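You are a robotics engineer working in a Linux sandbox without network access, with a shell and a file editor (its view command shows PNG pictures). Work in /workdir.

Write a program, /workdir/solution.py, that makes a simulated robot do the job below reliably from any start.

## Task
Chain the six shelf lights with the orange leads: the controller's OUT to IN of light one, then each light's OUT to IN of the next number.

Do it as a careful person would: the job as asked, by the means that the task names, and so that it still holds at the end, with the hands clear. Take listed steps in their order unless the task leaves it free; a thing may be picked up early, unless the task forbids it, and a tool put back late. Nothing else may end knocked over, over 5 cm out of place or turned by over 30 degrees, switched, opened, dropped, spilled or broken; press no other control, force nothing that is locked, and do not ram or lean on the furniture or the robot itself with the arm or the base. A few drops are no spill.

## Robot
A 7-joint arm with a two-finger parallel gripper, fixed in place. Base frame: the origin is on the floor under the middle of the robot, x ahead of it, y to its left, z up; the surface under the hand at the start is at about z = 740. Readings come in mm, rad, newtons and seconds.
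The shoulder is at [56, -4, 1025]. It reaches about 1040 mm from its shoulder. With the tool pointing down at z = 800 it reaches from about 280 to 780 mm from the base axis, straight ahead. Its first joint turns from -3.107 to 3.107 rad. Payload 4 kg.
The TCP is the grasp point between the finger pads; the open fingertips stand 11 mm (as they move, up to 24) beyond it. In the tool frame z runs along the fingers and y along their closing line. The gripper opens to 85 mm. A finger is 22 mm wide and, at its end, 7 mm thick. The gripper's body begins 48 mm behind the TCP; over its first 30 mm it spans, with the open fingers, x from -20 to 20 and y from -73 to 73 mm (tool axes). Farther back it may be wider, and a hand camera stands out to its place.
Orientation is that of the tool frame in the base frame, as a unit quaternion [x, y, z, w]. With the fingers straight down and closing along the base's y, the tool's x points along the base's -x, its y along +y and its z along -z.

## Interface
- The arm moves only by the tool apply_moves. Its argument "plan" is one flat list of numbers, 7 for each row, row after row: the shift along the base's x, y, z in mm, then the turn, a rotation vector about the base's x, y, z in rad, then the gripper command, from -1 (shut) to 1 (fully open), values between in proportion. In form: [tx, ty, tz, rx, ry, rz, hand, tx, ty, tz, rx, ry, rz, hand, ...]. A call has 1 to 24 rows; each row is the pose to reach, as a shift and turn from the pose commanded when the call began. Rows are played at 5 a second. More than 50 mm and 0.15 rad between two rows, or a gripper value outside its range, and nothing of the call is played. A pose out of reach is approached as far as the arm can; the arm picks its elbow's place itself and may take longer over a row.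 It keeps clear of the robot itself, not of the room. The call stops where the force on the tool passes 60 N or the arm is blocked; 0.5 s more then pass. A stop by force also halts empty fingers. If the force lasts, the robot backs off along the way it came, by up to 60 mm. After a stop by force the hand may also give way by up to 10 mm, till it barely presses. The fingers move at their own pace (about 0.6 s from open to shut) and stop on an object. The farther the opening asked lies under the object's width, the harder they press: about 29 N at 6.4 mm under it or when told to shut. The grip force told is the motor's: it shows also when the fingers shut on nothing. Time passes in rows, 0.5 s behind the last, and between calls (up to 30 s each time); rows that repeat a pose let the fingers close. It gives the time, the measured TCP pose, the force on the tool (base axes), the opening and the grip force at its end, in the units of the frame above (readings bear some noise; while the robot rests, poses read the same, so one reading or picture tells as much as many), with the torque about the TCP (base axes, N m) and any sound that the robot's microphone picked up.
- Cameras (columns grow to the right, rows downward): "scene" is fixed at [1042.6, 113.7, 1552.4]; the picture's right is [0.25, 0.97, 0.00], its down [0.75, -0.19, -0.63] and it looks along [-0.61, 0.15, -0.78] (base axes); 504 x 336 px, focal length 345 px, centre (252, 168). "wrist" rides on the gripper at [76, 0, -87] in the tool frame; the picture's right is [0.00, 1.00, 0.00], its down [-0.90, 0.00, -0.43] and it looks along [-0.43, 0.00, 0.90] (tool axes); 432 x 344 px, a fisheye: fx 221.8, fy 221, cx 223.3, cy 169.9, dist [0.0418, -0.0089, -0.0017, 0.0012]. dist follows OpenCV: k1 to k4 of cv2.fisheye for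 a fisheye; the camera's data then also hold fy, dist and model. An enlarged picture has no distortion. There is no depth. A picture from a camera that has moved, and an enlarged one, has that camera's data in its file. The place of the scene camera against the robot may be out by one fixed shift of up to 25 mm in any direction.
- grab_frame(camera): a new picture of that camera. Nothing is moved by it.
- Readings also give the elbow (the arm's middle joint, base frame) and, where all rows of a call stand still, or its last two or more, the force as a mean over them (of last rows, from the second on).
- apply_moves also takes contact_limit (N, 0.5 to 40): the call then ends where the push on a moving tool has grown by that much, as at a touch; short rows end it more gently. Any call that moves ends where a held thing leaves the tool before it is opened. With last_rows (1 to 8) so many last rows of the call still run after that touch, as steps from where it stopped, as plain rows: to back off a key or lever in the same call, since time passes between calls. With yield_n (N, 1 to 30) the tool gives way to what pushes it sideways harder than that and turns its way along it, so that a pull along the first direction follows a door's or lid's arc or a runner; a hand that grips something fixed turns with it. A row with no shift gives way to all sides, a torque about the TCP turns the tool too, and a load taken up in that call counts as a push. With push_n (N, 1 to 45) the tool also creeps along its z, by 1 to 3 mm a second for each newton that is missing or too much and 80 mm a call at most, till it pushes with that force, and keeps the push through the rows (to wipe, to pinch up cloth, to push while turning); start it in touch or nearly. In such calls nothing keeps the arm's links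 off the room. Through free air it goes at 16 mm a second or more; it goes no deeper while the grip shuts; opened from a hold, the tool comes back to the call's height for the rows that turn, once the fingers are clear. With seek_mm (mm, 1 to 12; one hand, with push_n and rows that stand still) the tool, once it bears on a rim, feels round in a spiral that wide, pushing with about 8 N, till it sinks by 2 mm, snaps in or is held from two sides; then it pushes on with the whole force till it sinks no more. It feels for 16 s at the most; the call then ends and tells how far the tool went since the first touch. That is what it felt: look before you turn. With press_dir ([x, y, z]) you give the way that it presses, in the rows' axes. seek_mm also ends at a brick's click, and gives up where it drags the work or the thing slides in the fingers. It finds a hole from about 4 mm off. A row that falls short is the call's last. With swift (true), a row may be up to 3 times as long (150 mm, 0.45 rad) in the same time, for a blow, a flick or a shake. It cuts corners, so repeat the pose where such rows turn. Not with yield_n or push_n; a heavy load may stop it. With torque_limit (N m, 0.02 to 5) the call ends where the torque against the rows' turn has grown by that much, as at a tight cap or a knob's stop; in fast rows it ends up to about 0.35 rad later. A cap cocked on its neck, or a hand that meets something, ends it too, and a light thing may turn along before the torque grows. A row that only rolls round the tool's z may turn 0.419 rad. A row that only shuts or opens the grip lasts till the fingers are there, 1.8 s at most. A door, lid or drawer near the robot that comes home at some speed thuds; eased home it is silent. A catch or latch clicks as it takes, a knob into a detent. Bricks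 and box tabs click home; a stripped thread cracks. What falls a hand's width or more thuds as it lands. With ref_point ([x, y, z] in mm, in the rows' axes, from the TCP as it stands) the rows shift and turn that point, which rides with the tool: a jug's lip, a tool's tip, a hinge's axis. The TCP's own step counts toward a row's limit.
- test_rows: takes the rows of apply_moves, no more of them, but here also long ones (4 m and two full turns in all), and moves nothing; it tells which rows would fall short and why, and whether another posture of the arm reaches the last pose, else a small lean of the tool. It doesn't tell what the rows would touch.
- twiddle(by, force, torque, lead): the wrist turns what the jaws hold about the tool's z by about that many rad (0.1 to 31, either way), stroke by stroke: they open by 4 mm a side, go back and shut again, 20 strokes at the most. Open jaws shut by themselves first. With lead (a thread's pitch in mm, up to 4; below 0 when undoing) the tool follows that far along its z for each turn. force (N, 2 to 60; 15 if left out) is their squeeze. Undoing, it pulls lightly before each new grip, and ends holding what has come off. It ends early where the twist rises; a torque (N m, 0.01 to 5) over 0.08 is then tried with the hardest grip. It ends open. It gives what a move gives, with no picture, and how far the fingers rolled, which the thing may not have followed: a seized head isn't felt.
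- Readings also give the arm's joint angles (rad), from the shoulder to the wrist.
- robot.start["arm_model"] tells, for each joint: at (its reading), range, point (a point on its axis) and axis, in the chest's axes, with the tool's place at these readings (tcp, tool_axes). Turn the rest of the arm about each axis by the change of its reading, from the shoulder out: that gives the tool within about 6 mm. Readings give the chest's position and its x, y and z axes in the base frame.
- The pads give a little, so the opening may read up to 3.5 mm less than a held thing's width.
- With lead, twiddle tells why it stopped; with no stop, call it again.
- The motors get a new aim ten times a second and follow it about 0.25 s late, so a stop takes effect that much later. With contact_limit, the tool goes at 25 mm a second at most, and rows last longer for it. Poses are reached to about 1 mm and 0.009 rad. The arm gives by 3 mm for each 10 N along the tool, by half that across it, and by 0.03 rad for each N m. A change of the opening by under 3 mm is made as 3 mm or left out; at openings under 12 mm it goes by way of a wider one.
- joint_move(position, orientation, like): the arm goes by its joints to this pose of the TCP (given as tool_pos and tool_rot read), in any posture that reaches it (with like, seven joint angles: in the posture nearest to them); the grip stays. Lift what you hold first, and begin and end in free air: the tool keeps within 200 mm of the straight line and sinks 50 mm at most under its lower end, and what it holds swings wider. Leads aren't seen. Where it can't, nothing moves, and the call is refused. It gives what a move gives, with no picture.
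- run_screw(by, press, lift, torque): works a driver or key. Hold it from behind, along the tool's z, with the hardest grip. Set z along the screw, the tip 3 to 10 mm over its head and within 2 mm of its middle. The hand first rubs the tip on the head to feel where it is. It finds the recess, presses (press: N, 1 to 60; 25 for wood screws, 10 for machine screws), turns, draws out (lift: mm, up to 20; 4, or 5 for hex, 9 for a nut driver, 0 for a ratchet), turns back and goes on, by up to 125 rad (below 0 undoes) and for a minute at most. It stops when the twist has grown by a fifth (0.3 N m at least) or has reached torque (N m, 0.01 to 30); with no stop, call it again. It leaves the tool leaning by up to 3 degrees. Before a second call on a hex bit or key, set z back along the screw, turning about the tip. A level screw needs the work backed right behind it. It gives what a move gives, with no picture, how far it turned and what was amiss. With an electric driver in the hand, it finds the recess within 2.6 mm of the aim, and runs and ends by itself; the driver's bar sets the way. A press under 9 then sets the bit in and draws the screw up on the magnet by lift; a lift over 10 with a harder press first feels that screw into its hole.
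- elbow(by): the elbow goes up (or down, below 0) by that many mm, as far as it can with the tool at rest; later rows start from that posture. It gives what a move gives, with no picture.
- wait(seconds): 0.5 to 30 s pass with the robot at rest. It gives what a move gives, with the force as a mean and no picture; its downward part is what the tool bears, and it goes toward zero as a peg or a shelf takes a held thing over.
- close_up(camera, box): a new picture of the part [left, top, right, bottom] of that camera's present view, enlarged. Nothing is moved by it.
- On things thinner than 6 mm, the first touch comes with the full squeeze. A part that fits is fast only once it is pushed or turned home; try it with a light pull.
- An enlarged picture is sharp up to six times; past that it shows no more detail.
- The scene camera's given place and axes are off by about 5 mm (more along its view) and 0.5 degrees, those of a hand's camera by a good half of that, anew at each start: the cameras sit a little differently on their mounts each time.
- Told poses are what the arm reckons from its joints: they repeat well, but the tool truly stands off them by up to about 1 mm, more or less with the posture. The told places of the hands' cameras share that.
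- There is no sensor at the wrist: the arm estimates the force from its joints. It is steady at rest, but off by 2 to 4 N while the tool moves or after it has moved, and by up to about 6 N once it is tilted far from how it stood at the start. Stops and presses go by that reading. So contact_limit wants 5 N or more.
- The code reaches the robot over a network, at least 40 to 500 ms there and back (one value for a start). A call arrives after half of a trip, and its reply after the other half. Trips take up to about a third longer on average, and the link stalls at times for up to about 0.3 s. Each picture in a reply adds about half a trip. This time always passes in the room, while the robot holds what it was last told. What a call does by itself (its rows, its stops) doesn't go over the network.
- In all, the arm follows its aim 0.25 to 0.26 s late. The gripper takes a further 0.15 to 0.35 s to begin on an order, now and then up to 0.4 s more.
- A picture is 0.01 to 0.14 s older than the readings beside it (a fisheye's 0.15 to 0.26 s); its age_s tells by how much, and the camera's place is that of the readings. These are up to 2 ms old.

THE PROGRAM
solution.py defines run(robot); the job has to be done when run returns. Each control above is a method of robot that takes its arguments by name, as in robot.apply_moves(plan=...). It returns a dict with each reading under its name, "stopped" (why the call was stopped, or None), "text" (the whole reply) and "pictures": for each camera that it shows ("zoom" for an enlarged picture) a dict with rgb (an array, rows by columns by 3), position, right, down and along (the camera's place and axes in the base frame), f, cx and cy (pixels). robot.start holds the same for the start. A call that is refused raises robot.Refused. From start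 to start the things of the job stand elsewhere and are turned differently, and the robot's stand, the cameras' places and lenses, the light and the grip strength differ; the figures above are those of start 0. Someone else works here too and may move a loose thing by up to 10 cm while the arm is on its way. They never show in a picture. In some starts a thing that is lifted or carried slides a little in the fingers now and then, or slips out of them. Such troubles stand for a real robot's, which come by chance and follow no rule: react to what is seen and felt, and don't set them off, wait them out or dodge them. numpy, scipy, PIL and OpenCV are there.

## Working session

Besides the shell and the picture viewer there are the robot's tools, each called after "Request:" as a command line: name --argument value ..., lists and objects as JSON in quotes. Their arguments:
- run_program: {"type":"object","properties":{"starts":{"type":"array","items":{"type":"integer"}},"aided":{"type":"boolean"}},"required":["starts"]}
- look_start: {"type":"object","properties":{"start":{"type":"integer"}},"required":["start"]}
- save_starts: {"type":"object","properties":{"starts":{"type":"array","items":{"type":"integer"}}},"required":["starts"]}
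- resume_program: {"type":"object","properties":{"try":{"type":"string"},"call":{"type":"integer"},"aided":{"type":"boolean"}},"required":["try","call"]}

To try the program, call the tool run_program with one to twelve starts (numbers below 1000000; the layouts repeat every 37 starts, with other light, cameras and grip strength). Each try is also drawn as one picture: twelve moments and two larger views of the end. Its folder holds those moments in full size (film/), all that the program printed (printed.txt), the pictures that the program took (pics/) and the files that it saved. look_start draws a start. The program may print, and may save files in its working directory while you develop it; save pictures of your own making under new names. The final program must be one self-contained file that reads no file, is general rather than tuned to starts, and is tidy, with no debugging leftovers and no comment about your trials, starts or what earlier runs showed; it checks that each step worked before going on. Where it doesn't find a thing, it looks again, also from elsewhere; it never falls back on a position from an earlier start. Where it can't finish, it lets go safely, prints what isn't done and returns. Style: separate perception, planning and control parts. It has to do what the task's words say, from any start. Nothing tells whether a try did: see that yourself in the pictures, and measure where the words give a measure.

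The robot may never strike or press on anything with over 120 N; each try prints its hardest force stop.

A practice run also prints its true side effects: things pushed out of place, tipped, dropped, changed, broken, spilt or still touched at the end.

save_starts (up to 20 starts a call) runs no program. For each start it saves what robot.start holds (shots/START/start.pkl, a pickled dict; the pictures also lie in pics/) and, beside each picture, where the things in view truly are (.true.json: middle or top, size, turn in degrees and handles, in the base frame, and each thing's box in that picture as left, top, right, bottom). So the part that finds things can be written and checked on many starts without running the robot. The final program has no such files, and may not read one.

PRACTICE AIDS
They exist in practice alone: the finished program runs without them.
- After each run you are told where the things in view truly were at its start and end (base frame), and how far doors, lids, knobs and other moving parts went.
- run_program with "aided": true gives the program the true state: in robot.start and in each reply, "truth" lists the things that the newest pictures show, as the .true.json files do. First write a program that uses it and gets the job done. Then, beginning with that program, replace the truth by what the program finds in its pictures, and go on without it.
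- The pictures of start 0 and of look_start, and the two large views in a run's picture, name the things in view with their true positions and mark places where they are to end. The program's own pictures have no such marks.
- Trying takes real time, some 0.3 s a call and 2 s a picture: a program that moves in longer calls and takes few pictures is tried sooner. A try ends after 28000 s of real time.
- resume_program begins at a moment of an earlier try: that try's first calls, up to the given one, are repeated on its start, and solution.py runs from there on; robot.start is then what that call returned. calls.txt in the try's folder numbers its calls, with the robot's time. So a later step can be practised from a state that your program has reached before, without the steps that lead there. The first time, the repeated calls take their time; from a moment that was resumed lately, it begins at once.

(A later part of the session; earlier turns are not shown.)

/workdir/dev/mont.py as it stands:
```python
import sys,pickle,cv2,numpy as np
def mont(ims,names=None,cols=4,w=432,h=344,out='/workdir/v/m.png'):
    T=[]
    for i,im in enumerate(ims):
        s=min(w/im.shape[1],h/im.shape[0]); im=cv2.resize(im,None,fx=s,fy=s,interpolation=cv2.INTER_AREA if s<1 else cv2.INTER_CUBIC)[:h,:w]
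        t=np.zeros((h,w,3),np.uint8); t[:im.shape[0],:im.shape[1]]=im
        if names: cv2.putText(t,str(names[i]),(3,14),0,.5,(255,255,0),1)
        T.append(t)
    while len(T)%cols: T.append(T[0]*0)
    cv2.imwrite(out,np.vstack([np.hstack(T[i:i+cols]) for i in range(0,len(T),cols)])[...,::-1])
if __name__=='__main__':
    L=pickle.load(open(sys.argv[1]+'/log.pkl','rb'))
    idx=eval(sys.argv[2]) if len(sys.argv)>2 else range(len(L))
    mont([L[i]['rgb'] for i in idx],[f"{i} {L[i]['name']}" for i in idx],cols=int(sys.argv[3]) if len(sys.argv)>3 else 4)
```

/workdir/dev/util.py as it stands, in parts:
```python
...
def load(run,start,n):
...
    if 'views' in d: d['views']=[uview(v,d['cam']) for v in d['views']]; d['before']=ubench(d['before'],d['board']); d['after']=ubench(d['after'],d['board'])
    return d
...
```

View /workdir/runs/017_start38/film.png

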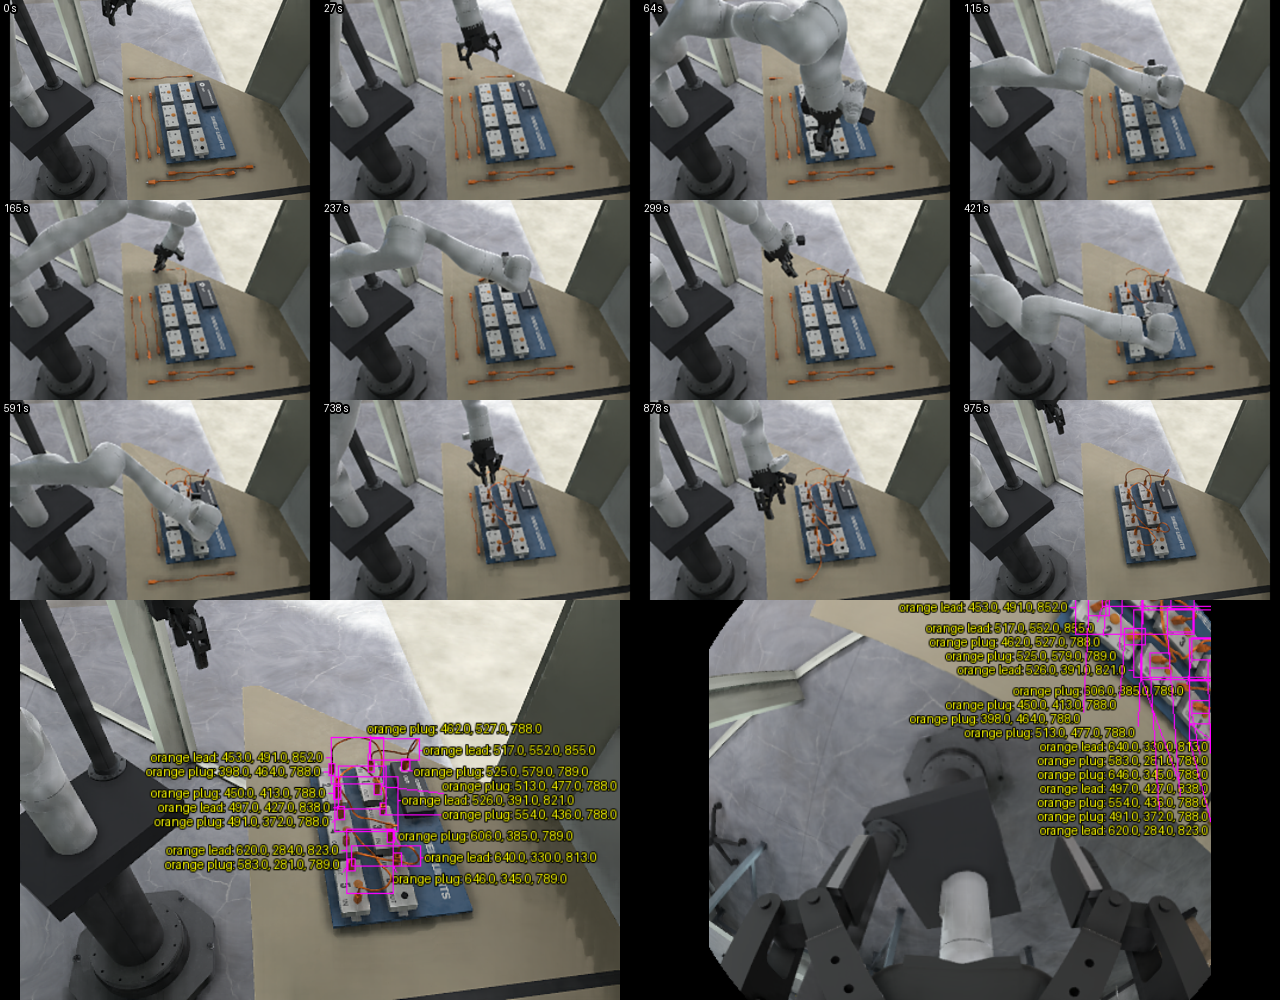

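Request:
run_program --starts '[3700,3701,3702,3703,3704,3705,3706,3707,3708,3709,3710,3711]'

```text
start 3700: the program ran to its end; ended at 1002 s after 546 calls; force stops 0; side effects: none; picture: runs/018_start3700/film.png
truly, at the start (base frame, mm): orange lead middle [291.0, 507.0, 744.0]; orange plug middle [199.0, 395.0, 746.0], turned -39.0 degrees; orange plug middle [384.0, 618.0, 746.0], turned -39.0 degrees; orange lead middle [331.0, 235.0, 744.0]; orange plug middle [424.0, 124.0, 746.0], turned 40.0 degrees; orange plug middle [238.0, 346.0, 746.0], turned 40.0 degrees; orange lead middle [367.0, 261.0, 744.0]; orange plug middle [467.0, 156.0, 746.0], turned 44.0 degrees; orange plug middle [267.0, 366.0, 746.0], turned 44.0 degrees; orange lead middle [397.0, 282.0, 744.0]; orange plug middle [496.0, 176.0, 746.0], turned 43.0 degrees; orange plug middle [299.0, 388.0, 746.0], turned 43.0 degrees; orange lead middle [658.0, 202.0, 744.0]; orange plug middle [553.0, 103.0, 746.0], turned -47.0 degrees; orange plug middle [763.0, 301.0, 746.0], turned -47.0 degrees; orange lead middle [780.0, 233.0, 744.0]
truly, at the end (base frame, mm): orange lead middle [439.0, 560.0, 862.0]; orange plug middle [396.0, 526.0, 789.0], turned 61.0 degrees; orange plug middle [454.0, 582.0, 788.0], turned -18.0 degrees; orange lead middle [433.0, 427.0, 831.0]; orange plug middle [494.0, 442.0, 788.0], turned 52.0 degrees; orange plug middle [435.0, 373.0, 788.0], turned -117.0 degrees; orange lead middle [475.0, 387.0, 832.0]; orange plug middle [391.0, 412.0, 789.0], turned -123.0 degrees; orange plug middle [548.0, 395.0, 788.0], turned -135.0 degrees; orange lead middle [388.0, 499.0, 846.0]; orange plug middle [336.0, 458.0, 788.0],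 turned -77.0 degrees; orange plug middle [450.0, 480.0, 788.0], turned -124.0 degrees; orange lead middle [557.0, 297.0, 854.0]; orange plug middle [490.0, 327.0, 788.0], turned -77.0 degrees; orange plug middle [589.0, 242.0, 788.0], turned -151.0 degrees; orange lead middle [586.0, 304.0, 852.0]
Looking for the lights: not all sockets are in view; looking again.
Looking for the lights: a label cannot be read; looking again.
real 1663 sim 992.0 [] ococococococ {'snap': 12} ['35:all sockets are in v', '78:bel cannot be read']

start 3701: the program ran to its end; ended at 1311 s after 678 calls; force stops 0; side effects: none; picture: runs/018_start3701/film.png
truly, at the start (base frame, mm): orange lead middle [327.0, 523.0, 744.0]; orange plug middle [219.0, 427.0, 746.0], turned -48.0 degrees; orange plug middle [435.0, 620.0, 746.0], turned -48.0 degrees; orange lead middle [411.0, 227.0, 744.0]; orange plug middle [514.0, 126.0, 746.0], turned 46.0 degrees; orange plug middle [307.0, 328.0, 746.0], turned 46.0 degrees; orange lead middle [441.0, 255.0, 744.0]; orange plug middle [549.0, 159.0, 746.0], turned 48.0 degrees; orange plug middle [333.0, 351.0, 746.0], turned 48.0 degrees; orange lead middle [462.0, 297.0, 744.0]; orange plug middle [565.0, 195.0, 746.0], turned 45.0 degrees; orange plug middle [360.0, 399.0, 746.0], turned 45.0 degrees; orange lead middle [765.0, 251.0, 744.0]; orange plug middle [659.0, 153.0, 746.0], turned -47.0 degrees; orange plug middle [872.0, 349.0, 746.0], turned -47.0 degrees; orange lead middle [725.0, 184.0, 744.0]
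truly, at the end (base frame, mm): orange lead middle [520.0, 549.0, 851.0]; orange plug middle [463.0, 527.0, 788.0], turned 42.0 degrees; orange plug middle [525.0, 579.0, 788.0], turned -9.0 degrees; orange lead middle [524.0, 395.0, 830.0]; orange plug middle [605.0, 385.0, 788.0], turned 34.0 degrees; orange plug middle [450.0, 413.0, 788.0], turned -100.0 degrees; orange lead middle [452.0, 490.0, 852.0]; orange plug middle [399.0, 464.0, 788.0], turned -158.0 degrees; orange plug middle [514.0, 476.0, 789.0], turned -139.0 degrees; orange lead middle [591.0, 336.0, 819.0]; orange plug middle [647.0, 344.0, 788.0], turned -144.0 degrees; orange plug middle [583.0, 280.0, 788.0], turned -92.0 degrees; orange lead middle [540.0, 383.0, 856.0]; orange plug middle [491.0, 371.0, 789.0], turned -27.0 degrees; orange plug middle [554.0, 436.0, 788.0], turned 34.0 degrees; orange lead middle [622.0, 289.0, 818.0]
real 2410 sim 1301.3 [] ocococoococooofoc {'snap': 13, 'pop': 1} ["954:plug's way is blocke"]

start 3702: the program ran to its end; ended at 913 s after 523 calls; force stops 0; side effects: none; picture: runs/018_start3702/film.png
truly, at the start (base frame, mm): orange lead middle [308.0, 550.0, 744.0]; orange plug middle [203.0, 451.0, 746.0], turned -47.0 degrees; orange plug middle [414.0, 649.0, 746.0], turned -47.0 degrees; orange lead middle [427.0, 231.0, 744.0]; orange plug middle [521.0, 121.0, 746.0], turned 41.0 degrees; orange plug middle [333.0, 342.0, 746.0], turned 41.0 degrees; orange lead middle [361.0, 329.0, 744.0]; orange plug middle [457.0, 221.0, 746.0], turned 42.0 degrees; orange plug middle [264.0, 437.0, 746.0], turned 42.0 degrees; orange lead middle [406.0, 337.0, 744.0]; orange plug middle [503.0, 229.0, 746.0], turned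 42.0 degrees; orange plug middle [309.0, 444.0, 746.0], turned 42.0 degrees; orange lead middle [678.0, 232.0, 744.0]; orange plug middle [575.0, 131.0, 746.0], turned -46.0 degrees; orange plug middle [782.0, 333.0, 746.0], turned -46.0 degrees; orange lead middle [784.0, 232.0, 744.0]
truly, at the end (base frame, mm): orange lead middle [485.0, 587.0, 852.0]; orange plug middle [427.0, 563.0, 788.0], turned 47.0 degrees; orange plug middle [489.0, 615.0, 789.0], turned -7.0 degrees; orange lead middle [485.0, 435.0, 804.0]; orange plug middle [570.0, 421.0, 789.0], turned 35.0 degrees; orange plug middle [414.0, 449.0, 788.0], turned -110.0 degrees; orange lead middle [419.0, 539.0, 843.0]; orange plug middle [363.0, 499.0, 788.0], turned -77.0 degrees; orange plug middle [478.0, 512.0, 788.0], turned -137.0 degrees; orange lead middle [489.0, 465.0, 846.0]; orange plug middle [455.0, 408.0, 788.0], turned -115.0 degrees; orange plug middle [519.0, 472.0, 788.0], turned -141.0 degrees; orange lead middle [567.0, 310.0, 856.0]; orange plug middle [598.0, 265.0, 788.0], turned 32.0 degrees; orange plug middle [506.0, 357.0, 788.0], turned 32.0 degrees; orange lead middle [590.0, 336.0, 859.0]
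real 1700 sim 902.6 [] ocpocococococ {'snap': 12} []

start 3703: the program ran to its end; ended at 5840 s after 4639 calls; force stops 0; side effects: none; picture: runs/018_start3703/film.png
truly, at the start (base frame, mm): orange lead middle [343.0, 497.0, 744.0]; orange plug middle [238.0, 397.0, 746.0], turned -47.0 degrees; orange plug middle [449.0, 596.0, 746.0], turned -47.0 degrees; orange lead middle [497.0, 154.0, 744.0]; orange plug middle [585.0, 39.0, 746.0], turned 39.0 degrees; orange plug middle [428.0, 280.0, 746.0], turned 22.0 degrees; orange lead middle [441.0, 221.0, 744.0]; orange plug middle [547.0, 122.0, 746.0], turned 45.0 degrees; orange plug middle [340.0, 324.0, 746.0], turned 39.0 degrees; orange lead middle [519.0, 225.0, 744.0]; orange plug middle [623.0, 125.0, 746.0], turned 46.0 degrees; orange plug middle [414.0, 325.0, 746.0], turned 46.0 degrees; orange lead middle [851.0, 202.0, 744.0]; orange plug middle [725.0, 130.0, 746.0], turned -60.0 degrees; orange plug middle [975.0, 277.0, 746.0], turned -58.0 degrees; orange lead middle [772.0, 81.0, 744.0]
truly, at the end (base frame, mm): orange lead middle [522.0, 453.0, 863.0]; orange plug middle [540.0, 477.0, 788.0], turned 141.0 degrees; orange plug middle [473.0, 431.0, 789.0], turned -139.0 degrees; orange lead middle [546.0, 283.0, 850.0]; orange plug middle [487.0, 274.0, 788.0], turned 6.0 degrees; orange plug middle [556.0, 332.0, 788.0], turned 47.0 degrees; orange lead middle [512.0, 290.0, 837.0]; orange plug middle [602.0, 276.0, 788.0], turned 16.0 degrees; orange plug middle [450.0, 319.0, 788.0], turned -111.0 degrees; orange lead middle [460.0, 407.0, 849.0]; orange plug middle [404.0, 374.0, 789.0], turned -69.0 degrees; orange plug middle [519.0, 376.0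, 789.0], turned -149.0 degrees; orange lead middle [586.0, 162.0, 860.0]; orange plug middle [616.0, 119.0, 790.0], turned 58.0 degrees; orange plug middle [533.0, 218.0, 789.0], turned -75.0 degrees; orange lead middle [557.0, 237.0, 780.0]
Not done: the lead from light 5 to light 6.
real 7859 sim 5831.7 [5] ocococococoooroopcpc {'snap': 14, 'pop': 4, 'thud': 2} ['board', 'board', 'board', 'board', 'board', '865:plug does not find i', "1128:plug's way is blocke", 'board']

start 3704: the program ran to its end; ended at 1393 s after 727 calls; force stops 0; side effects: none; picture: runs/018_start3704/film.png
truly, at the start (base frame, mm): orange lead middle [318.0, 492.0, 744.0]; orange plug middle [219.0, 387.0, 746.0], turned -43.0 degrees; orange plug middle [418.0, 597.0, 746.0], turned -43.0 degrees; orange lead middle [365.0, 201.0, 744.0]; orange plug middle [463.0, 94.0, 746.0], turned 42.0 degrees; orange plug middle [268.0, 308.0, 746.0], turned 42.0 degrees; orange lead middle [373.0, 259.0, 744.0]; orange plug middle [475.0, 156.0, 746.0], turned 45.0 degrees; orange plug middle [272.0, 362.0, 746.0], turned 45.0 degrees; orange lead middle [427.0, 249.0, 744.0]; orange plug middle [530.0, 147.0, 746.0], turned 45.0 degrees; orange plug middle [325.0, 351.0, 746.0], turned 45.0 degrees; orange lead middle [659.0, 134.0, 744.0]; orange plug middle [557.0, 31.0, 746.0], turned -45.0 degrees; orange plug middle [761.0, 236.0, 746.0], turned -45.0 degrees; orange lead middle [757.0, 163.0, 744.0]
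truly, at the end (base frame, mm): orange lead middle [450.0, 550.0, 844.0]; orange plug middle [427.0, 492.0, 788.0], turned 58.0 degrees; orange plug middle [490.0, 544.0, 789.0], turned -56.0 degrees; orange lead middle [486.0, 360.0, 831.0]; orange plug middle [570.0, 350.0, 788.0], turned 42.0 degrees; orange plug middle [414.0, 378.0, 788.0], turned -102.0 degrees; orange lead middle [417.0, 469.0, 839.0]; orange plug middle [363.0, 429.0, 788.0], turned -82.0 degrees; orange plug middle [478.0, 441.0, 788.0], turned -118.0 degrees; orange lead middle [500.0, 351.0, 860.0]; orange plug middle [455.0, 336.0, 789.0], turned -13.0 degrees; orange plug middle [519.0, 401.0, 788.0], turned 22.0 degrees; orange lead middle [570.0, 251.0, 855.0]; orange plug middle [506.0, 286.0, 789.0], turned -81.0 degrees; orange plug middle [598.0, 194.0, 788.0], turned -143.0 degrees; orange lead middle [601.0, 256.0, 853.0]
real 2081 sim 1381.8 [] occccccppocococococ {'snap': 12, 'thud': 1} ['228:plug does not find i', '272:fingers did not clos', '346:plug does not find i', '427:plug does not find i', '500:plug does not find i']

start 3705: the program ran to its end; ended at 841 s after 505 calls; force stops 0; side effects: none; picture: runs/018_start3705/film.png
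truly, at the start (base frame, mm): orange lead middle [244.0, 545.0, 744.0]; orange plug middle [120.0, 471.0, 746.0], turned -59.0 degrees; orange plug middle [369.0, 619.0, 746.0], turned -59.0 degrees; orange lead middle [327.0, 253.0, 744.0]; orange plug middle [429.0, 151.0, 746.0], turned 45.0 degrees; orange plug middle [225.0, 355.0, 746.0], turned 45.0 degrees; orange lead middle [354.0, 275.0, 744.0]; orange plug middle [458.0, 174.0, 746.0], turned 46.0 degrees; orange plug middle [251.0, 376.0, 746.0], turned 46.0 degrees; orange lead middle [378.0, 310.0, 744.0]; orange plug middle [481.0, 207.0, 746.0], turned 45.0 degrees; orange plug middle [276.0, 412.0, 746.0], turned 45.0 degrees; orange lead middle [606.0, 165.0, 744.0]; orange plug middle [495.0, 72.0, 746.0], turned -50.0 degrees; orange plug middle [718.0, 258.0, 746.0], turned -50.0 degrees; orange lead middle [762.0, 228.0, 744.0]
truly, at the end (base frame, mm): orange lead middle [471.0, 552.0, 829.0]; orange plug middle [408.0, 529.0, 788.0], turned 60.0 degrees; orange plug middle [471.0, 579.0, 788.0], turned 73.0 degrees; orange lead middle [435.0, 425.0, 828.0]; orange plug middle [499.0, 436.0, 789.0], turned 51.0 degrees; orange plug middle [434.0, 373.0, 788.0], turned -117.0 degrees; orange lead middle [472.0, 398.0, 825.0]; orange plug middle [549.0, 384.0, 788.0], turned 44.0 degrees; orange plug middle [394.0, 415.0, 788.0], turned -98.0 degrees; orange lead middle [400.0, 507.0, 835.0]; orange plug middle [343.0, 466.0, 788.0], turned -78.0 degrees; orange plug middle [459.0, 477.0, 788.0], turned -125.0 degrees; orange lead middle [542.0, 275.0, 858.0]; orange plug middle [484.0, 322.0, 788.0], turned -160.0 degrees; orange plug middle [575.0, 228.0, 788.0], turned -138.0 degrees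; orange lead middle [574.0, 295.0, 859.0]
real 1613 sim 830.9 [] ococococococ {'snap': 12} []

start 3706: the program ran to its end; ended at 860 s after 483 calls; force stops 0; side effects: none; picture: runs/018_start3706/film.png
truly, at the start (base frame, mm): orange lead middle [327.0, 523.0, 744.0]; orange plug middle [214.0, 432.0, 746.0], turned -51.0 degrees; orange plug middle [439.0, 614.0, 746.0], turned -51.0 degrees; orange lead middle [354.0, 302.0, 744.0]; orange plug middle [463.0, 207.0, 746.0], turned 50.0 degrees; orange plug middle [246.0, 399.0, 746.0], turned 48.0 degrees; orange lead middle [425.0, 220.0, 744.0]; orange plug middle [540.0, 131.0, 746.0], turned 55.0 degrees; orange plug middle [315.0, 313.0, 746.0], turned 50.0 degrees; orange lead middle [445.0, 303.0, 744.0]; orange plug middle [546.0, 199.0, 746.0], turned 44.0 degrees; orange plug middle [344.0, 407.0, 746.0], turned 44.0 degrees; orange lead middle [773.0, 291.0, 744.0]; orange plug middle [706.0, 162.0, 746.0], turned -28.0 degrees; orange plug middle [840.0, 419.0, 746.0], turned -28.0 degrees; orange lead middle [728.0, 162.0, 744.0]
truly, at the end (base frame, mm): orange lead middle [505.0, 559.0, 856.0]; orange plug middle [452.0, 532.0, 788.0], turned 44.0 degrees; orange plug middle [512.0, 586.0, 788.0], turned -21.0 degrees; orange lead middle [446.0, 508.0, 843.0]; orange plug middle [390.0, 467.0, 788.0], turned -81.0 degrees; orange plug middle [505.0, 483.0, 788.0], turned -139.0 degrees; orange lead middle [499.0, 438.0, 848.0]; orange plug middle [485.0, 378.0, 788.0], turned -35.0 degrees; orange plug middle [547.0, 444.0, 788.0], turned -132.0 degrees; orange lead middle [511.0, 383.0, 816.0]; orange plug middle [442.0, 418.0, 789.0], turned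 -163.0 degrees; orange plug middle [599.0, 394.0, 789.0], turned -148.0 degrees; orange lead middle [625.0, 310.0, 859.0]; orange plug middle [580.0, 290.0, 789.0], turned -25.0 degrees; orange plug middle [642.0, 355.0, 789.0], turned 85.0 degrees; orange lead middle [612.0, 288.0, 844.0]
real 1640 sim 850.0 [] ococococococ {'snap': 12} []

start 3707: the program ran to its end; ended at 832 s after 493 calls; force stops 0; side effects: none; picture: runs/018_start3707/film.png
truly, at the start (base frame, mm): orange lead middle [283.0, 573.0, 744.0]; orange plug middle [195.0, 457.0, 746.0], turned -37.0 degrees; orange plug middle [370.0, 688.0, 746.0], turned -37.0 degrees; orange lead middle [351.0, 287.0, 744.0]; orange plug middle [444.0, 176.0, 746.0], turned 40.0 degrees; orange plug middle [257.0, 398.0, 746.0], turned 40.0 degrees; orange lead middle [363.0, 335.0, 744.0]; orange plug middle [466.0, 233.0, 746.0], turned 45.0 degrees; orange plug middle [261.0, 438.0, 746.0], turned 45.0 degrees; orange lead middle [392.0, 366.0, 744.0]; orange plug middle [501.0, 271.0, 746.0], turned 49.0 degrees; orange plug middle [284.0, 462.0, 746.0], turned 49.0 degrees; orange lead middle [629.0, 280.0, 745.0]; orange plug middle [515.0, 191.0, 746.0], turned -50.0 degrees; orange plug middle [746.0, 365.0, 748.0], turned -55.0 degrees; orange lead middle [729.0, 358.0, 744.0]
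truly, at the end (base frame, mm): orange lead middle [473.0, 642.0, 828.0]; orange plug middle [410.0, 611.0, 789.0], turned 40.0 degrees; orange plug middle [471.0, 664.0, 788.0], turned -2.0 degrees; orange lead middle [440.0, 511.0, 827.0]; orange plug middle [503.0, 521.0, 789.0], turned 20.0 degrees; orange plug middle [440.0, 456.0, 788.0], turned -123.0 degrees; orange lead middle [465.0, 472.0, 827.0]; orange plug middle [555.0, 471.0, 788.0], turned 27.0 degrees; orange plug middle [399.0, 496.0, 788.0], turned -105.0 degrees; orange lead middle [398.0, 574.0, 855.0]; orange plug middle [347.0, 546.0, 788.0], turned -87.0 degrees; orange plug middle [462.0, 561.0, 788.0], turned -132.0 degrees; orange lead middle [544.0, 375.0, 857.0]; orange plug middle [586.0, 316.0, 788.0], turned 37.0 degrees; orange plug middle [492.0, 407.0, 788.0], turned 19.0 degrees; orange lead middle [585.0, 378.0, 855.0]
real 1625 sim 822.7 [] ococococococ {'snap': 12} []

start 3708: the program ran to its end; ended at 991 s after 568 calls; force stops 0; side effects: none; picture: runs/018_start3708/film.png
truly, at the start (base frame, mm): orange lead middle [362.0, 486.0, 744.0]; orange plug middle [264.0, 379.0, 746.0], turned -43.0 degrees; orange plug middle [460.0, 592.0, 746.0], turned -43.0 degrees; orange lead middle [492.0, 166.0, 744.0]; orange plug middle [586.0, 56.0, 746.0], turned 40.0 degrees; orange plug middle [399.0, 276.0, 746.0], turned 40.0 degrees; orange lead middle [442.0, 228.0, 744.0]; orange plug middle [548.0, 130.0, 746.0], turned 47.0 degrees; orange plug middle [337.0, 327.0, 746.0], turned 46.0 degrees; orange lead middle [518.0, 214.0, 744.0]; orange plug middle [619.0, 111.0, 746.0], turned 45.0 degrees; orange plug middle [416.0, 317.0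, 746.0], turned 45.0 degrees; orange lead middle [779.0, 220.0, 744.0]; orange plug middle [678.0, 117.0, 746.0], turned -44.0 degrees; orange plug middle [880.0, 324.0, 746.0], turned -44.0 degrees; orange lead middle [870.0, 167.0, 744.0]
truly, at the end (base frame, mm): orange lead middle [524.0, 564.0, 832.0]; orange plug middle [495.0, 504.0, 790.0], turned -155.0 degrees; orange plug middle [555.0, 559.0, 788.0], turned -162.0 degrees; orange lead middle [563.0, 408.0, 844.0]; orange plug middle [532.0, 350.0, 788.0], turned -112.0 degrees; orange plug middle [593.0, 418.0, 788.0], turned -148.0 degrees; orange lead middle [662.0, 298.0, 820.0]; orange plug middle [683.0, 215.0, 789.0], turned 12.0 degrees; orange plug middle [587.0, 303.0, 789.0], turned 19.0 degrees; orange lead middle [499.0, 448.0, 860.0]; orange plug middle [549.0, 456.0, 788.0], turned 38.0 degrees; orange plug middle [435.0, 437.0, 788.0], turned 33.0 degrees; orange lead middle [568.0, 409.0, 828.0]; orange plug middle [646.0, 370.0, 788.0], turned 16.0 degrees; orange plug middle [489.0, 389.0, 789.0], turned -109.0 degrees; orange lead middle [688.0, 275.0, 841.0]
real 1806 sim 981.6 [] ocococococfoc {'snap': 12} []

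start 3709: the program ran to its end; ended at 995 s after 552 calls; force stops 0; side effects: none; picture: runs/018_start3709/film.png
truly, at the start (base frame, mm): orange lead middle [349.0, 493.0, 744.0]; orange plug middle [242.0, 395.0, 746.0], turned -48.0 degrees; orange plug middle [457.0, 590.0, 746.0], turned -48.0 degrees; orange lead middle [484.0, 143.0, 744.0]; orange plug middle [592.0, 47.0, 746.0], turned 48.0 degrees; orange plug middle [376.0, 239.0, 746.0], turned 48.0 degrees; orange lead middle [474.0, 213.0, 744.0]; orange plug middle [578.0, 113.0, 746.0], turned 46.0 degrees; orange plug middle [370.0, 314.0, 746.0], turned 46.0 degrees; orange lead middle [495.0, 255.0, 744.0]; orange plug middle [597.0, 152.0, 746.0], turned 45.0 degrees; orange plug middle [392.0, 357.0, 746.0], turned 45.0 degrees; orange lead middle [811.0, 190.0, 744.0]; orange plug middle [692.0, 109.0, 746.0], turned -55.0 degrees; orange plug middle [930.0, 273.0, 746.0], turned -53.0 degrees; orange lead middle [778.0, 130.0, 744.0]
truly, at the end (base frame, mm): orange lead middle [572.0, 521.0, 831.0]; orange plug middle [572.0, 546.0, 788.0], turned -100.0 degrees; orange plug middle [507.0, 497.0, 788.0], turned -140.0 degrees; orange lead middle [535.0, 398.0, 825.0]; orange plug middle [595.0, 401.0, 788.0], turned 32.0 degrees; orange plug middle [528.0, 341.0, 788.0], turned -126.0 degrees; orange lead middle [558.0, 357.0, 821.0]; orange plug middle [643.0, 348.0, 788.0], turned 25.0 degrees; orange plug middle [489.0, 383.0, 788.0], turned -107.0 degrees; orange lead middle [498.0, 464.0, 848.0]; orange plug middle [440.0, 437.0, 788.0], turned -166.0 degrees; orange plug middle [556.0, 444.0, 788.0], turned -145.0 degrees; orange lead middle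 [633.0, 261.0, 808.0]; orange plug middle [664.0, 192.0, 788.0], turned 12.0 degrees; orange plug middle [576.0, 288.0, 789.0], turned 23.0 degrees; orange lead middle [652.0, 300.0, 826.0]
real 1771 sim 985.6 [] ococococococ {'snap': 12} []

start 3710: the program ran to its end; ended at 893 s after 500 calls; force stops 0; side effects: none; picture: runs/018_start3710/film.png
truly, at the start (base frame, mm): orange lead middle [283.0, 433.0, 744.0]; orange plug middle [164.0, 352.0, 746.0], turned -56.0 degrees; orange plug middle [403.0, 515.0, 746.0], turned -56.0 degrees; orange lead middle [445.0, 77.0, 744.0]; orange plug middle [538.0, -34.0, 746.0], turned 42.0 degrees; orange plug middle [361.0, 195.0, 746.0], turned 33.0 degrees; orange lead middle [386.0, 156.0, 744.0]; orange plug middle [495.0, 60.0, 746.0], turned 49.0 degrees; orange plug middle [278.0, 252.0, 746.0], turned 49.0 degrees; orange lead middle [405.0, 187.0, 744.0]; orange plug middle [511.0, 88.0, 746.0], turned 47.0 degrees; orange plug middle [299.0, 286.0, 746.0], turned 47.0 degrees; orange lead middle [709.0, 43.0, 744.0]; orange plug middle [630.0, -77.0, 746.0], turned -38.0 degrees; orange plug middle [763.0, 176.0, 746.0], turned -15.0 degrees; orange lead middle [712.0, 110.0, 743.0]
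truly, at the end (base frame, mm): orange lead middle [441.0, 485.0, 852.0]; orange plug middle [428.0, 432.0, 789.0], turned -15.0 degrees; orange plug middle [487.0, 487.0, 788.0], turned -125.0 degrees; orange lead middle [508.0, 294.0, 860.0]; orange plug middle [467.0, 278.0, 788.0], turned -20.0 degrees; orange plug middle [526.0, 346.0, 788.0], turned 19.0 degrees; orange lead middle [495.0, 302.0, 831.0]; orange plug middle [580.0, 299.0, 788.0], turned 37.0 degrees; orange plug middle [423.0, 316.0, 788.0], turned -95.0 degrees; orange lead middle [421.0, 390.0, 858.0]; orange plug middle [368.0, 364.0, 788.0], turned -75.0 degrees; orange plug middle [483.0, 384.0, 788.0], turned -108.0 degrees; orange lead middle [617.0, 221.0, 858.0]; orange plug middle [565.0, 193.0, 789.0], turned -45.0 degrees; orange plug middle [624.0, 259.0, 789.0], turned 109.0 degrees; orange lead middle [564.0, 167.0, 817.0]
real 1719 sim 883.6 [] ococococorcoc {'snap': 12} []

start 3711: the program ran to its end; ended at 2006 s after 1222 calls; force stops 0; side effects: none; picture: runs/018_start3711/film.png
truly, at the start (base frame, mm): orange lead middle [402.0, 510.0, 744.0]; orange plug middle [317.0, 393.0, 746.0], turned -36.0 degrees; orange plug middle [488.0, 627.0, 746.0], turned -36.0 degrees; orange lead middle [503.0, 211.0, 744.0]; orange plug middle [599.0, 102.0, 746.0], turned 41.0 degrees; orange plug middle [408.0, 320.0, 746.0], turned 41.0 degrees; orange lead middle [505.0, 264.0, 744.0]; orange plug middle [607.0, 162.0, 746.0], turned 45.0 degrees; orange plug middle [403.0, 367.0, 746.0], turned 45.0 degrees; orange lead middle [530.0, 290.0, 744.0]; orange plug middle [633.0, 188.0, 746.0], turned 45.0 degrees; orange plug middle [428.0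, 392.0, 746.0], turned 45.0 degrees; orange lead middle [869.0, 226.0, 743.0]; orange plug middle [741.0, 157.0, 746.0], turned -60.0 degrees; orange plug middle [992.0, 301.0, 746.0], turned -54.0 degrees; orange lead middle [764.0, 158.0, 746.0]
truly, at the end (base frame, mm): orange lead middle [581.0, 558.0, 833.0]; orange plug middle [514.0, 546.0, 788.0], turned 17.0 degrees; orange plug middle [584.0, 585.0, 788.0], turned -24.0 degrees; orange lead middle [543.0, 409.0, 817.0]; orange plug middle [627.0, 379.0, 788.0], turned 5.0 degrees; orange plug middle [479.0, 436.0, 788.0], turned -129.0 degrees; orange lead middle [501.0, 517.0, 847.0]; orange plug middle [439.0, 496.0, 788.0], turned -162.0 degrees; orange plug middle [554.0, 486.0, 788.0], turned -165.0 degrees; orange lead middle [693.0, 365.0, 780.0]; orange plug middle [765.0, 387.0, 765.0], turned 170.0 degrees; orange plug middle [660.0, 331.0, 789.0], turned 107.0 degrees; orange lead middle [622.0, 292.0, 834.0]; orange plug middle [552.0, 328.0, 789.0], turned -117.0 degrees; orange plug middle [625.0, 221.0, 789.0], turned 77.0 degrees; orange lead middle [565.0, 391.0, 850.0]
Not done: the lead from light 5 to light 6.
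real 3146 sim 1984.2 [5] ocococfococforfffforfo {'snap': 13, 'pop': 2} ["1112:plug's way is blocke", 'board', "1247:plug's way is blocke", 'board', "1391:plug's way is blocke", 'board', "1517:plug's way is blocke", 'board']
```

```bash
cd /workdir; awk -F'[][]' '$2>=780' runs/018_start3711/log.txt | sed 's/0-1:[0-9]* 2-3:[0-9]* 4-5:[0-9]* 6-7:[0-9]*//' | cut -c1-200 | head -120
```

```text
[785]  held 37 [-5.3 -0.  23.3] 30 true None gap 12.1
[790]    apply_moves {'contact_limit': 24.0} [582.3, 328.6, 806.4] F [-0.2, -2.5, 4.2] gap 12.1 ['heard: snap', "stopped in row 17
[810] look 38 4 xxxxxxxxxx.. (35,-74,6)-(322,-71,6):4 9-8:7  strays []
[810] plan fetch 1.37 grip [ 35 -74   6] pitch 0 c 1.18 slant 90 az 90 roll 0 -> None az 90 aside 10 spot ([46, -127], 90)
[837]  aim 39 [ 1.7 -1.4 -0. ] -
[883] look 40 4 xxxxxxxxxx.. (45,-126,6)-(331,-126,6):1  8-9:7 strays []
[883] plan open 10.72 grip [ 331 -126    6] pitch 0 c 0.52 slant -42 az 91 roll 0 -> 11 az -4 aside 0 spot ([313, 293], -15)
[904]  aim 41 [ 0.1 -0.7 -0. ] -
[928]  held 42 [ 3.6 -0.  24.8] -42 true None gap 12.1
[934]    apply_moves {'contact_limit': 24.0} [688.7, 333.3, 808.7] F [1.0, -1.0, 5.7] gap 12.1 ["stopped in row 16
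[938]    apply_moves {'contact_limit': 38.0} [688.5, 333.2, 803.7] F [-1.1, -2.9, 6.3] gap 12.1 ['heard: snap', "stopped in row 20
[955] look 43 4 xxxxxxxxxx.x  8-9:7 strays []
[974] look 44 5 xxxxxxxxxx.x (298,56,59)-11:24  8-9:28 strays []
[974] plan relay 3.21 grip [298  56  59] pitch -15 c 0.19 slant 90 az -99 roll 0 -> None az -155 aside 0 spot ([313, -103], -145)
[994]  aim 45 [-0.6  0.6 -0. ] -
[1024] look 46 4 xxxxxxxxxx.x  8-9:28 strays [(312, -78, 12)]
[1043] look 47 5 xxxxxxxxxx.x  8-9:28 strays [(312, -78, 12)]
[1043]    test: would fall short: row 2 (row 2: joint 1 at its end (1 is at the shoulder); short by 51.0 mm and 0.192 rad; another posture of the arm reaches the last pose)
[1054]    joint_move {} [512.2, 366.5, 1051.1] F [0.9, -0.9, 0.1] gap 84.6 None
[1067] look 48 5 xxxxxxxxxx.x  8-9:27 strays [(313, -78, 12)]
[1086] look 49 5 xxxxxxxxxx.x  8-9:27 strays [(313, -78, 12)]
[1086] plan fetch 2.31 grip [260  91  49] pitch 89 c 0.98 slant 40 az -119 roll 1 -> None az -90 aside 10 spot ([256, -127], -90)
[1102]  aim 50 [-0.6  0.4 -0. ] -
[1112]    apply_moves {} [674.0, 321.0, 807.3] F [-3.6, -1.5, 0.2] gap 12.1 ['stopped in row 11: the arm was blocked']
[1112] FAIL the plug's way is blocked (array([674. , 321. , 807.3]), 12.1)
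[1118]    test: would fall short: row 1, 2, 3, 4 (row 1: joint 4 at its end (1 is at the shoulder); short by 7.0 mm and 0.14 rad; another posture of the arm reaches the last pose)
[1123]    joint_move {} [630.6, 340.5, 1021.6] F [2.4, 0.2, -1.0] gap 20.7 None
[1151] BOARD MOVED [-8.   3.6  0. ] -2.69
[1151] look 51 5 xxxxxxxxxx.x  8-9:27 strays [(317, -70, 13)]
[1172] look 52 5 xxxxxxxxxx.x  8-9:24 strays [(317, -70, 13)]
[1172]    test: would fall short: row 2 (row 2: joint 1 at its end (1 is at the shoulder); short by 67.0 mm and 0.209 rad; another posture of the arm reaches the last pose)
[1183]    joint_move {} [551.3, 382.4, 1055.7] F [3.9, 0.2, 0.2] gap 85.0 None
[1196] look 53 5 xxxxxxxxxx.x  8-9:27 strays [(317, -70, 13)]
[1215] look 54 5 xxxxxxxxxx.x  8-9:22 strays [(317, -70, 13)]
[1215] plan fetch 1.59 grip [260  92  50] pitch 87 c 0.25 slant 40 az -122 roll -2 -> None az -90 aside 10 spot ([316, -127], -90)
[1231]    apply_moves {} [640.5, 309.4, 970.9] F [1.4, -1.1, -0.3] gap 42.5 ['out of reach, approached as far as the arm can: row 16 (row 16: joint 4, 6 at its end (1 is at the shoulder); short by 8.0
[1234]    joint_move {} [683.4, 305.3, 974.1] F [0.7, -1.5, 0.7] gap 42.5 None
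[1238]  aim 55 [-0.5  1.9 -0. ] -
[1247]    apply_moves {} [672.9, 324.7, 806.5] F [-7.6, -3.2, 1.3] gap 12.1 ['stopped in row 11: the arm was blocked']
[1247] FAIL the plug's way is blocked (array([672.9, 324.7, 806.5]), 12.1)
[1254]    test: would fall short: row 2, 3, 4 (row 2: joint 4 at its end (1 is at the shoulder); short by 11.0 mm and 0.332 rad; another posture of the arm reaches the last pose)
[1260]    joint_move {} [647.5, 297.0, 1021.0] F [1.7, -1.1, 0.0] gap 20.7 None
[1288] BOARD MOVED [-6.8 -1.4  0. ] -2.19
[1288] look 56 5 xxxxxxxxxx.x  8-9:21 strays [(319, -64, 14)]
[1310] look 57 5 xxxxxxxxxx.x  8-9:21 strays [(319, -64, 14)]
[1331] look 58 5 xxxxxxxxxx.x  8-9:26 strays [(320, -64, 14)]
[1346]    test: would fall short: row 1, 2 (row 1: joint 1 at its end (1 is at the shoulder); short by 40.0 mm and 0.192 rad; another posture of the arm reaches the last pose)
[1346]   refused joint_move it found no way there; nothing moved
[1346]    test: would fall short: row 1, 2 (row 1: joint 1 at its end (1 is at the shoulder); short by 11.0 mm and 0.052 rad; another posture of the arm reaches the last pose)
[1365]    joint_move {} [546.1, 350.8, 976.5] F [2.6, -0.7, 1.3] gap 85.0 None
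[1366] look 59 4 xxxxxxxxxx.x  8-9:25 strays [(320, -64, 14)]
[1366] plan fetch 1.63 grip [260  92  52] pitch 87 c 0.2 slant 40 az -127 roll -3 -> None az -90 aside 10 spot ([196, -127], -90)
[1366]    test: would fall short: row 3, 4, 5 (row 3: joint 4, 6 at its end (1 is at the shoulder); short by 7.0 mm and 0.105 rad; another posture of the arm reaches the last pose)
[1378]    joint_move {} [688.9, 308.5, 974.1] F [0.3, -0.8, 1.2] gap 85.0 None
[1381]  aim 60 [-0.3 -0.3 -0. ] -
[1391]    apply_moves {} [668.4, 321.9, 809.6] F [-2.7, -2.4, -0.9] gap 12.1 ['stopped in row 11: the arm was blocked']
[1391] FAIL the plug's way is blocked (array([668.4, 321.9, 809.6]), 12.1)
[1430] BOARD MOVED [-7.3  0.4  0. ] -1.92
[1430] look 61 5 xxxxxxxxxx.x  8-9:19 strays [(319, -64, 15)]
[1450] look 62 5 xxxxxxxxxx.x  8-9:30 strays [(319, -64, 14)]
[1471] look 63 5 xxxxxxxxxx.x  8-9:24 strays [(319, -64, 13)]
[1491] look 64 5 xxxxxxxxxx.x  8-9:22 strays [(319, -64, 13)]
[1491] plan fetch 3.02 grip [260  92  52] pitch 87 c 1.33 slant 55 az -110 roll -3 -> None az -90 aside 10 spot ([256, -97], -90)
[1491]    test: would fall short: row 3, 4, 5, 6 (row 3: joint 4, 6 at its end (1 is at the shoulder); short by 13.0 mm and 0.227 rad; another posture of the arm reaches the last pose)
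[1504]    joint_move {} [664.2, 286.7, 974.4] F [0.3, 0.9, 1.0] gap 85.0 None
[1508]  aim 65 [-1.3  2.2  0. ] -
[1517]    apply_moves {} [654.5, 319.8, 807.5] F [-7.6, -5.5, -3.8] gap 12.1 ['stopped in row 10: the arm was blocked']
[1517] FAIL the plug's way is blocked (array([654.5, 319.8, 807.5]), 12.1)
[1518]    apply_moves {} [673.6, 324.9, 811.3] F [-11.9, -4.0, -1.9] gap 12.1 ['heard: pop']
[1555] BOARD MOVED [-7.7  1.6  0. ] -2.26
[1555] look 66 5 xxxxxxxxxx..  8-9:15 strays [(308, 84, 45), (317, -59, 15)]
[1577] look 67 3 xxxxxxxxxx..  8-9:15 strays [(317, -60, 15), (308, 84, 45)]
[1591] look 68 4 xxxxxxxxxx..  8-9:19 strays [(317, -60, 14), (309, 84, 45)]
[1591] plan open 9.04 grip [317 -60  14] pitch 35 c 1.78 slant 35 az -155 roll 24 -> 11 az -162 aside 0 spot ([309, 268], -15)
[1612]  aim 69 [ 0.4 -0.3 -0. ] -
[1640]  held 70 [-1.8  0.  22.6] 35 true None gap 12.1
[1644]    apply_moves {'contact_limit': 24.0} [656.8, 323.1, 813.4] F [-1.4, -3.8, 5.3] gap 12.1 ["stopped in row 13
[1656]    apply_moves {'push_n': 18, 'seek_mm': 8} [654.5, 321.5, 808.1] F [1.7, -2.4, 4.2] gap 12.1 ['the tool went since the first touch: [-2.2, -2.7, -4.8]', 'stopped in row 3: it sank and bears ag
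[1661]    apply_moves {'contact_limit': 38.0} [655.6, 322.4, 803.7] F [-0.2, -3.6, 2.9] gap 12.1 ['heard: snap', "stopped in row 20
[1666]    test: would fall short: row 4 (row 4: joint 6 at its end (1 is at the shoulder); short by 4.0 mm and 0.14 rad; another posture of the arm reaches the last pose)
[1672]    joint_move {} [590.5, 362.4, 974.0] F [4.2, -1.9, 3.4] gap 20.7 None
[1682] look 71 4 xxxxxxxxxx.x (287,203,19)-11:22  8-9:19 strays []
[1682] plan relay 10.15 grip [287 203  19] pitch -2 c 0.48 slant -125 az -27 roll 0 -> None az 17 aside 0 spot ([209, -93], -152)
[1698]  aim 72 [-0.6 -0.3 -0. ] -
[1733] look 73 4 xxxxxxxxxx.x  8-9:10 strays [(214, -60, 14)]
[1752] look 74 5 xxxxxxxxxx.x  8-9:10 strays []
[1772] look 75 5 xxxxxxxxxx.x  8-9:10 strays [(214, -59, 14)]
[1791] look 76 5 xxxxxxxxxx.x  8-9:11 strays [(214, -59, 14)]
[1791] plan fetch 8.08 grip [260  90  49] pitch 88 c 6.27 slant 40 az -107 roll 2 -> None az 0 aside 10 spot ([436, 203], 0)
[1791]    test: would fall short: row 3, 4, 5, 6 (row 3: joint 7 at its end (1 is at the shoulder); short by 8.0 mm and 0.122 rad; another posture of the arm reaches the last pose)
[1811]    joint_move {} [667.9, 293.6, 974.7] F [1.4, -1.7, 2.0] gap 85.0 None
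[1814]  aim 77 [-1.5  2.4 -0. ] -
[1827]    apply_moves {} [609.9, 300.5, 1094.0] F [1.2, -0.2, 0.9] gap 16.4 ['heard: pop']
[1876] BOARD MOVED [-4.9 -3.2  0. ] -1.53
[1876] look 78 4 xxxxxxxxxx.. (430,217,14)-(476,22,10):24  8-9:11 strays [(217, -52, 14)]
[1876] plan open 7.36 grip [430 217  14] pitch 36 c 1.18 slant -30 az 107 roll -24 -> 11 az -17 aside 0 spot ([345, 282], -24)
[1899]  aim 79 [-0.2 -0.3 -0.1] -
[1923]  held 80 [ 2.7 -0.  20.7] -30 true None gap 12.1
[1928]    apply_moves {'contact_limit': 24.0} [647.5, 326.7, 806.4] F [4.0, -0.7, -3.7] gap 12.1 ['heard: snap', "stopped in row 15
[1944] look 81 4 xxxxxxxxxx.x  8-9:11 strays [(273, 209, 25), (217, -52, 14)]
[1965] look 82 5 xxxxxxxxxx.x  8-9:8 strays [(273, 209, 25)]
[1984] look 83 5 xxxxxxxxxx.x  8-9:8 strays [(273, 210, 25)]
[1984]    test: would fall short: row 3 (row 3: the arm would meet the robot's body; short by 83.0 mm and 0.244 rad; another posture of the arm reaches the last pose)
[2004]    joint_move {} [165.2, 323.4, 1069.2] F [0.7, 0.2, 0.1] gap 85.0 None
```

View /workdir/runs/018_start3711/film.png

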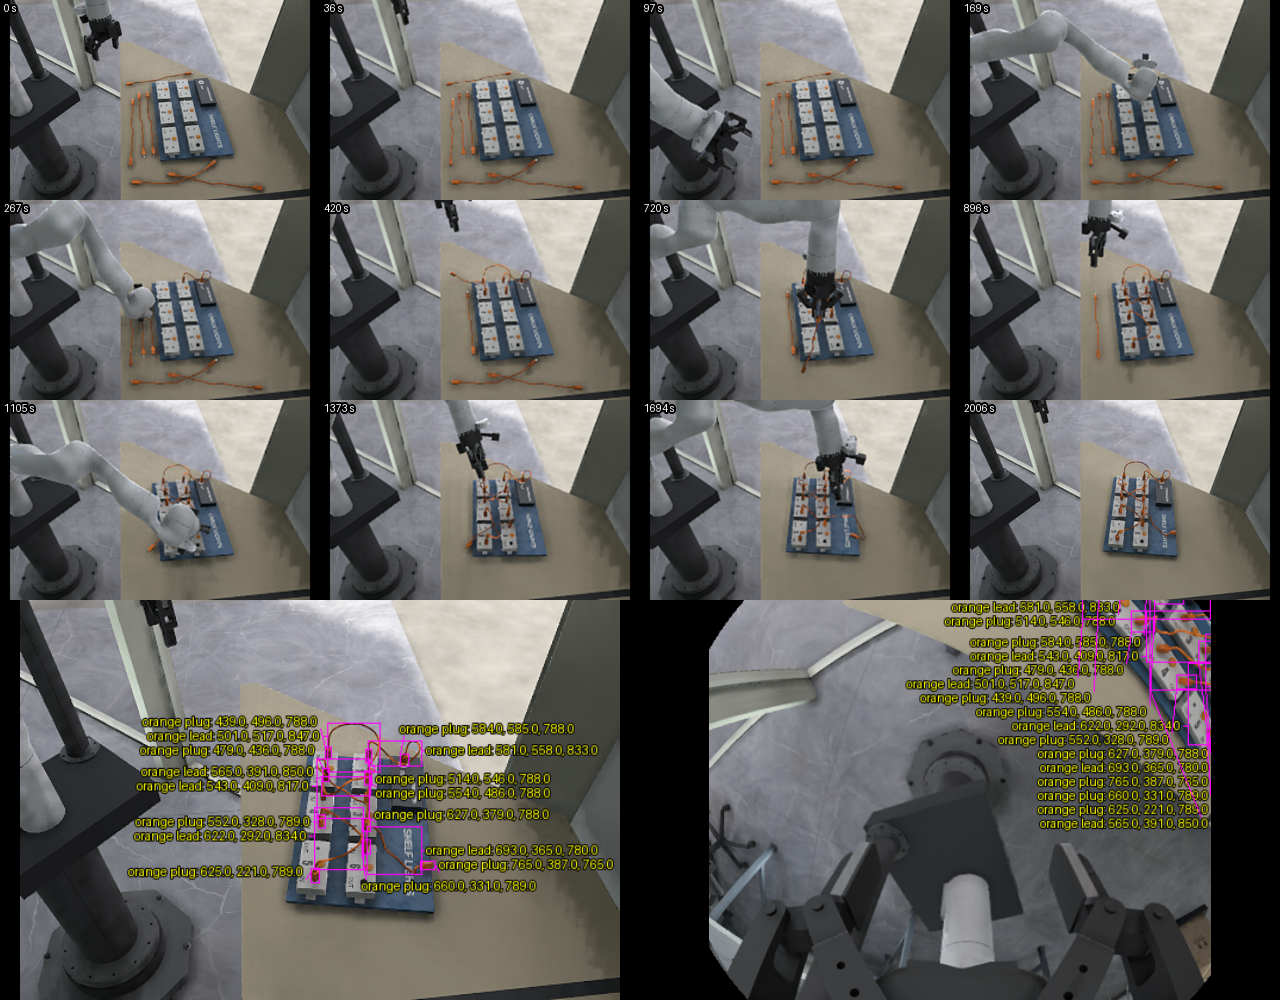

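```bash
cd /workdir && cat dev/util.py; cat > dev/sh.py <<'E'
from util import *
import sys
r,s=int(sys.argv[1]),int(sys.argv[2]); ims=[];names=[]
for n in map(int,sys.argv[3:]):
    d=load(r,s,n)
    for i,v in enumerate(d.get('views') or [d.get('view') or d.get('wrist')]):
        ims.append(v.picture['rgb']); names.append(f'{n}.{i}')
mont(ims,names,3 if len(ims)>4 else 2)
E
python3 dev/sh.py 18 3711 46
```

```text
import sys,pickle,json,time,glob; sys.path.insert(0,'/workdir/dev')
from sol import *
from mont import mont
np.set_printoptions(precision=1,suppress=True,linewidth=200)
def true_plugs(T): return [t for t in T if t['name']=='orange plug']
def cmp(p,T):
    T=true_plugs(T)
    if not T: return 'no truth'
    t=min(T,key=lambda t:norm(np.array(t['centre'])-p.centre)); e=p.centre-t['centre']
    if norm(e)>15: return 'NONE'
    return f"err {e} along {e@p.direction:.1f} dyaw {(bearing(p.direction)/DEG-t['yaw']+45)%90-45:.0f} tilt {np.arccos(abs(p.direction[2]))/DEG:.0f}/{t.get('tilt')}"
def draw(v,plugs=(),leads=(),cloud=None,k=2):
    im=cv2.resize(np.clip(v.rgb,0,255).astype(np.uint8),None,fx=k,fy=k,interpolation=cv2.INTER_CUBIC)
    P=lambda x:np.round((v.project(np.array(x))[0]+.5)*k-.5).astype(np.int32)
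    if cloud is not None:
        for q in P(cloud): cv2.circle(im,tuple(map(int,q)),0,(255,255,255))
    for n,l in enumerate(leads): cv2.polylines(im,[P(l.cord)],False,[(0,255,0),(0,255,255),(255,0,255),(0,0,255),(255,255,255),(255,255,0)][n%6])
    for p in plugs:
        for z in (BODY_FRONT,BODY_REAR): cv2.polylines(im,[P(p.centre+np.array([[6,6,z],[6,-6,z],[-6,-6,z],[-6,6,z]])@p.axes.T)],True,(0,0,255))
        cv2.polylines(im,[P(p.point(np.array([0,22.])))],False,(0,255,0)); cv2.putText(im,f'{p.misfit:.2f}',tuple(map(int,P(p.centre)+12)),0,.6,(255,255,255),1)
    return im
def uview(d,cam):
    h=d['hand']; return View(d['picture'],*cam,h and (Pose(h[0],*h[1]),h[2]))
def ubench(d,board):
    b=Bench(board); P=lambda p:p and Plug(*p)
    b.standing=[P(p) for p in d['standing']]; b.strays=[P(p) for p in d['strays']]; b.leads=[Lead(tuple(map(P,ps)),c,x) for ps,c,x in d['leads']]; return b
def load(run,start,n):
    d=pickle.load(open(glob.glob(f'/workdir/runs/{run:03d}_start{start}/{n:03d}_*.pkl')[0],'rb')); inp=d['board'][2]; d['board']=Board(*d['board']); d['board'].inputs=inp
    if d['table']: t=Table.__new__(Table); t.axes=d['board'].axes; t.corner,t.depth=d['table']; d['table']=t
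    if 'views' in d: d['views']=[uview(v,d['cam']) for v in d['views']]; d['before']=ubench(d['before'],d['board']); d['after']=ubench(d['after'],d['board'])
    return d
def zooms(run,start):
    G=[]
    for f in sorted(glob.glob(f'/workdir/runs/{run:03d}_start{start}/pics/*zoom.json')):
        p={k:(np.array(v) if isinstance(v,list) else v) for k,v in json.load(open(f)).items()}; p['rgb']=cv2.imread(f[:-4]+'png')[...,::-1]
        if G and norm(G[-1][0]['position']-p['position'])<.5 and p['position'][2]<1300: G[-1].append(p)
        else: G.append([p])
    return [stitch(g) for g in G]
def calpics(run,start):
    Z=zooms(run,start); n=[i for i,p in enumerate(Z) if p['position'][2]>1300]; return Z[0],Z[1:n[1]]
```

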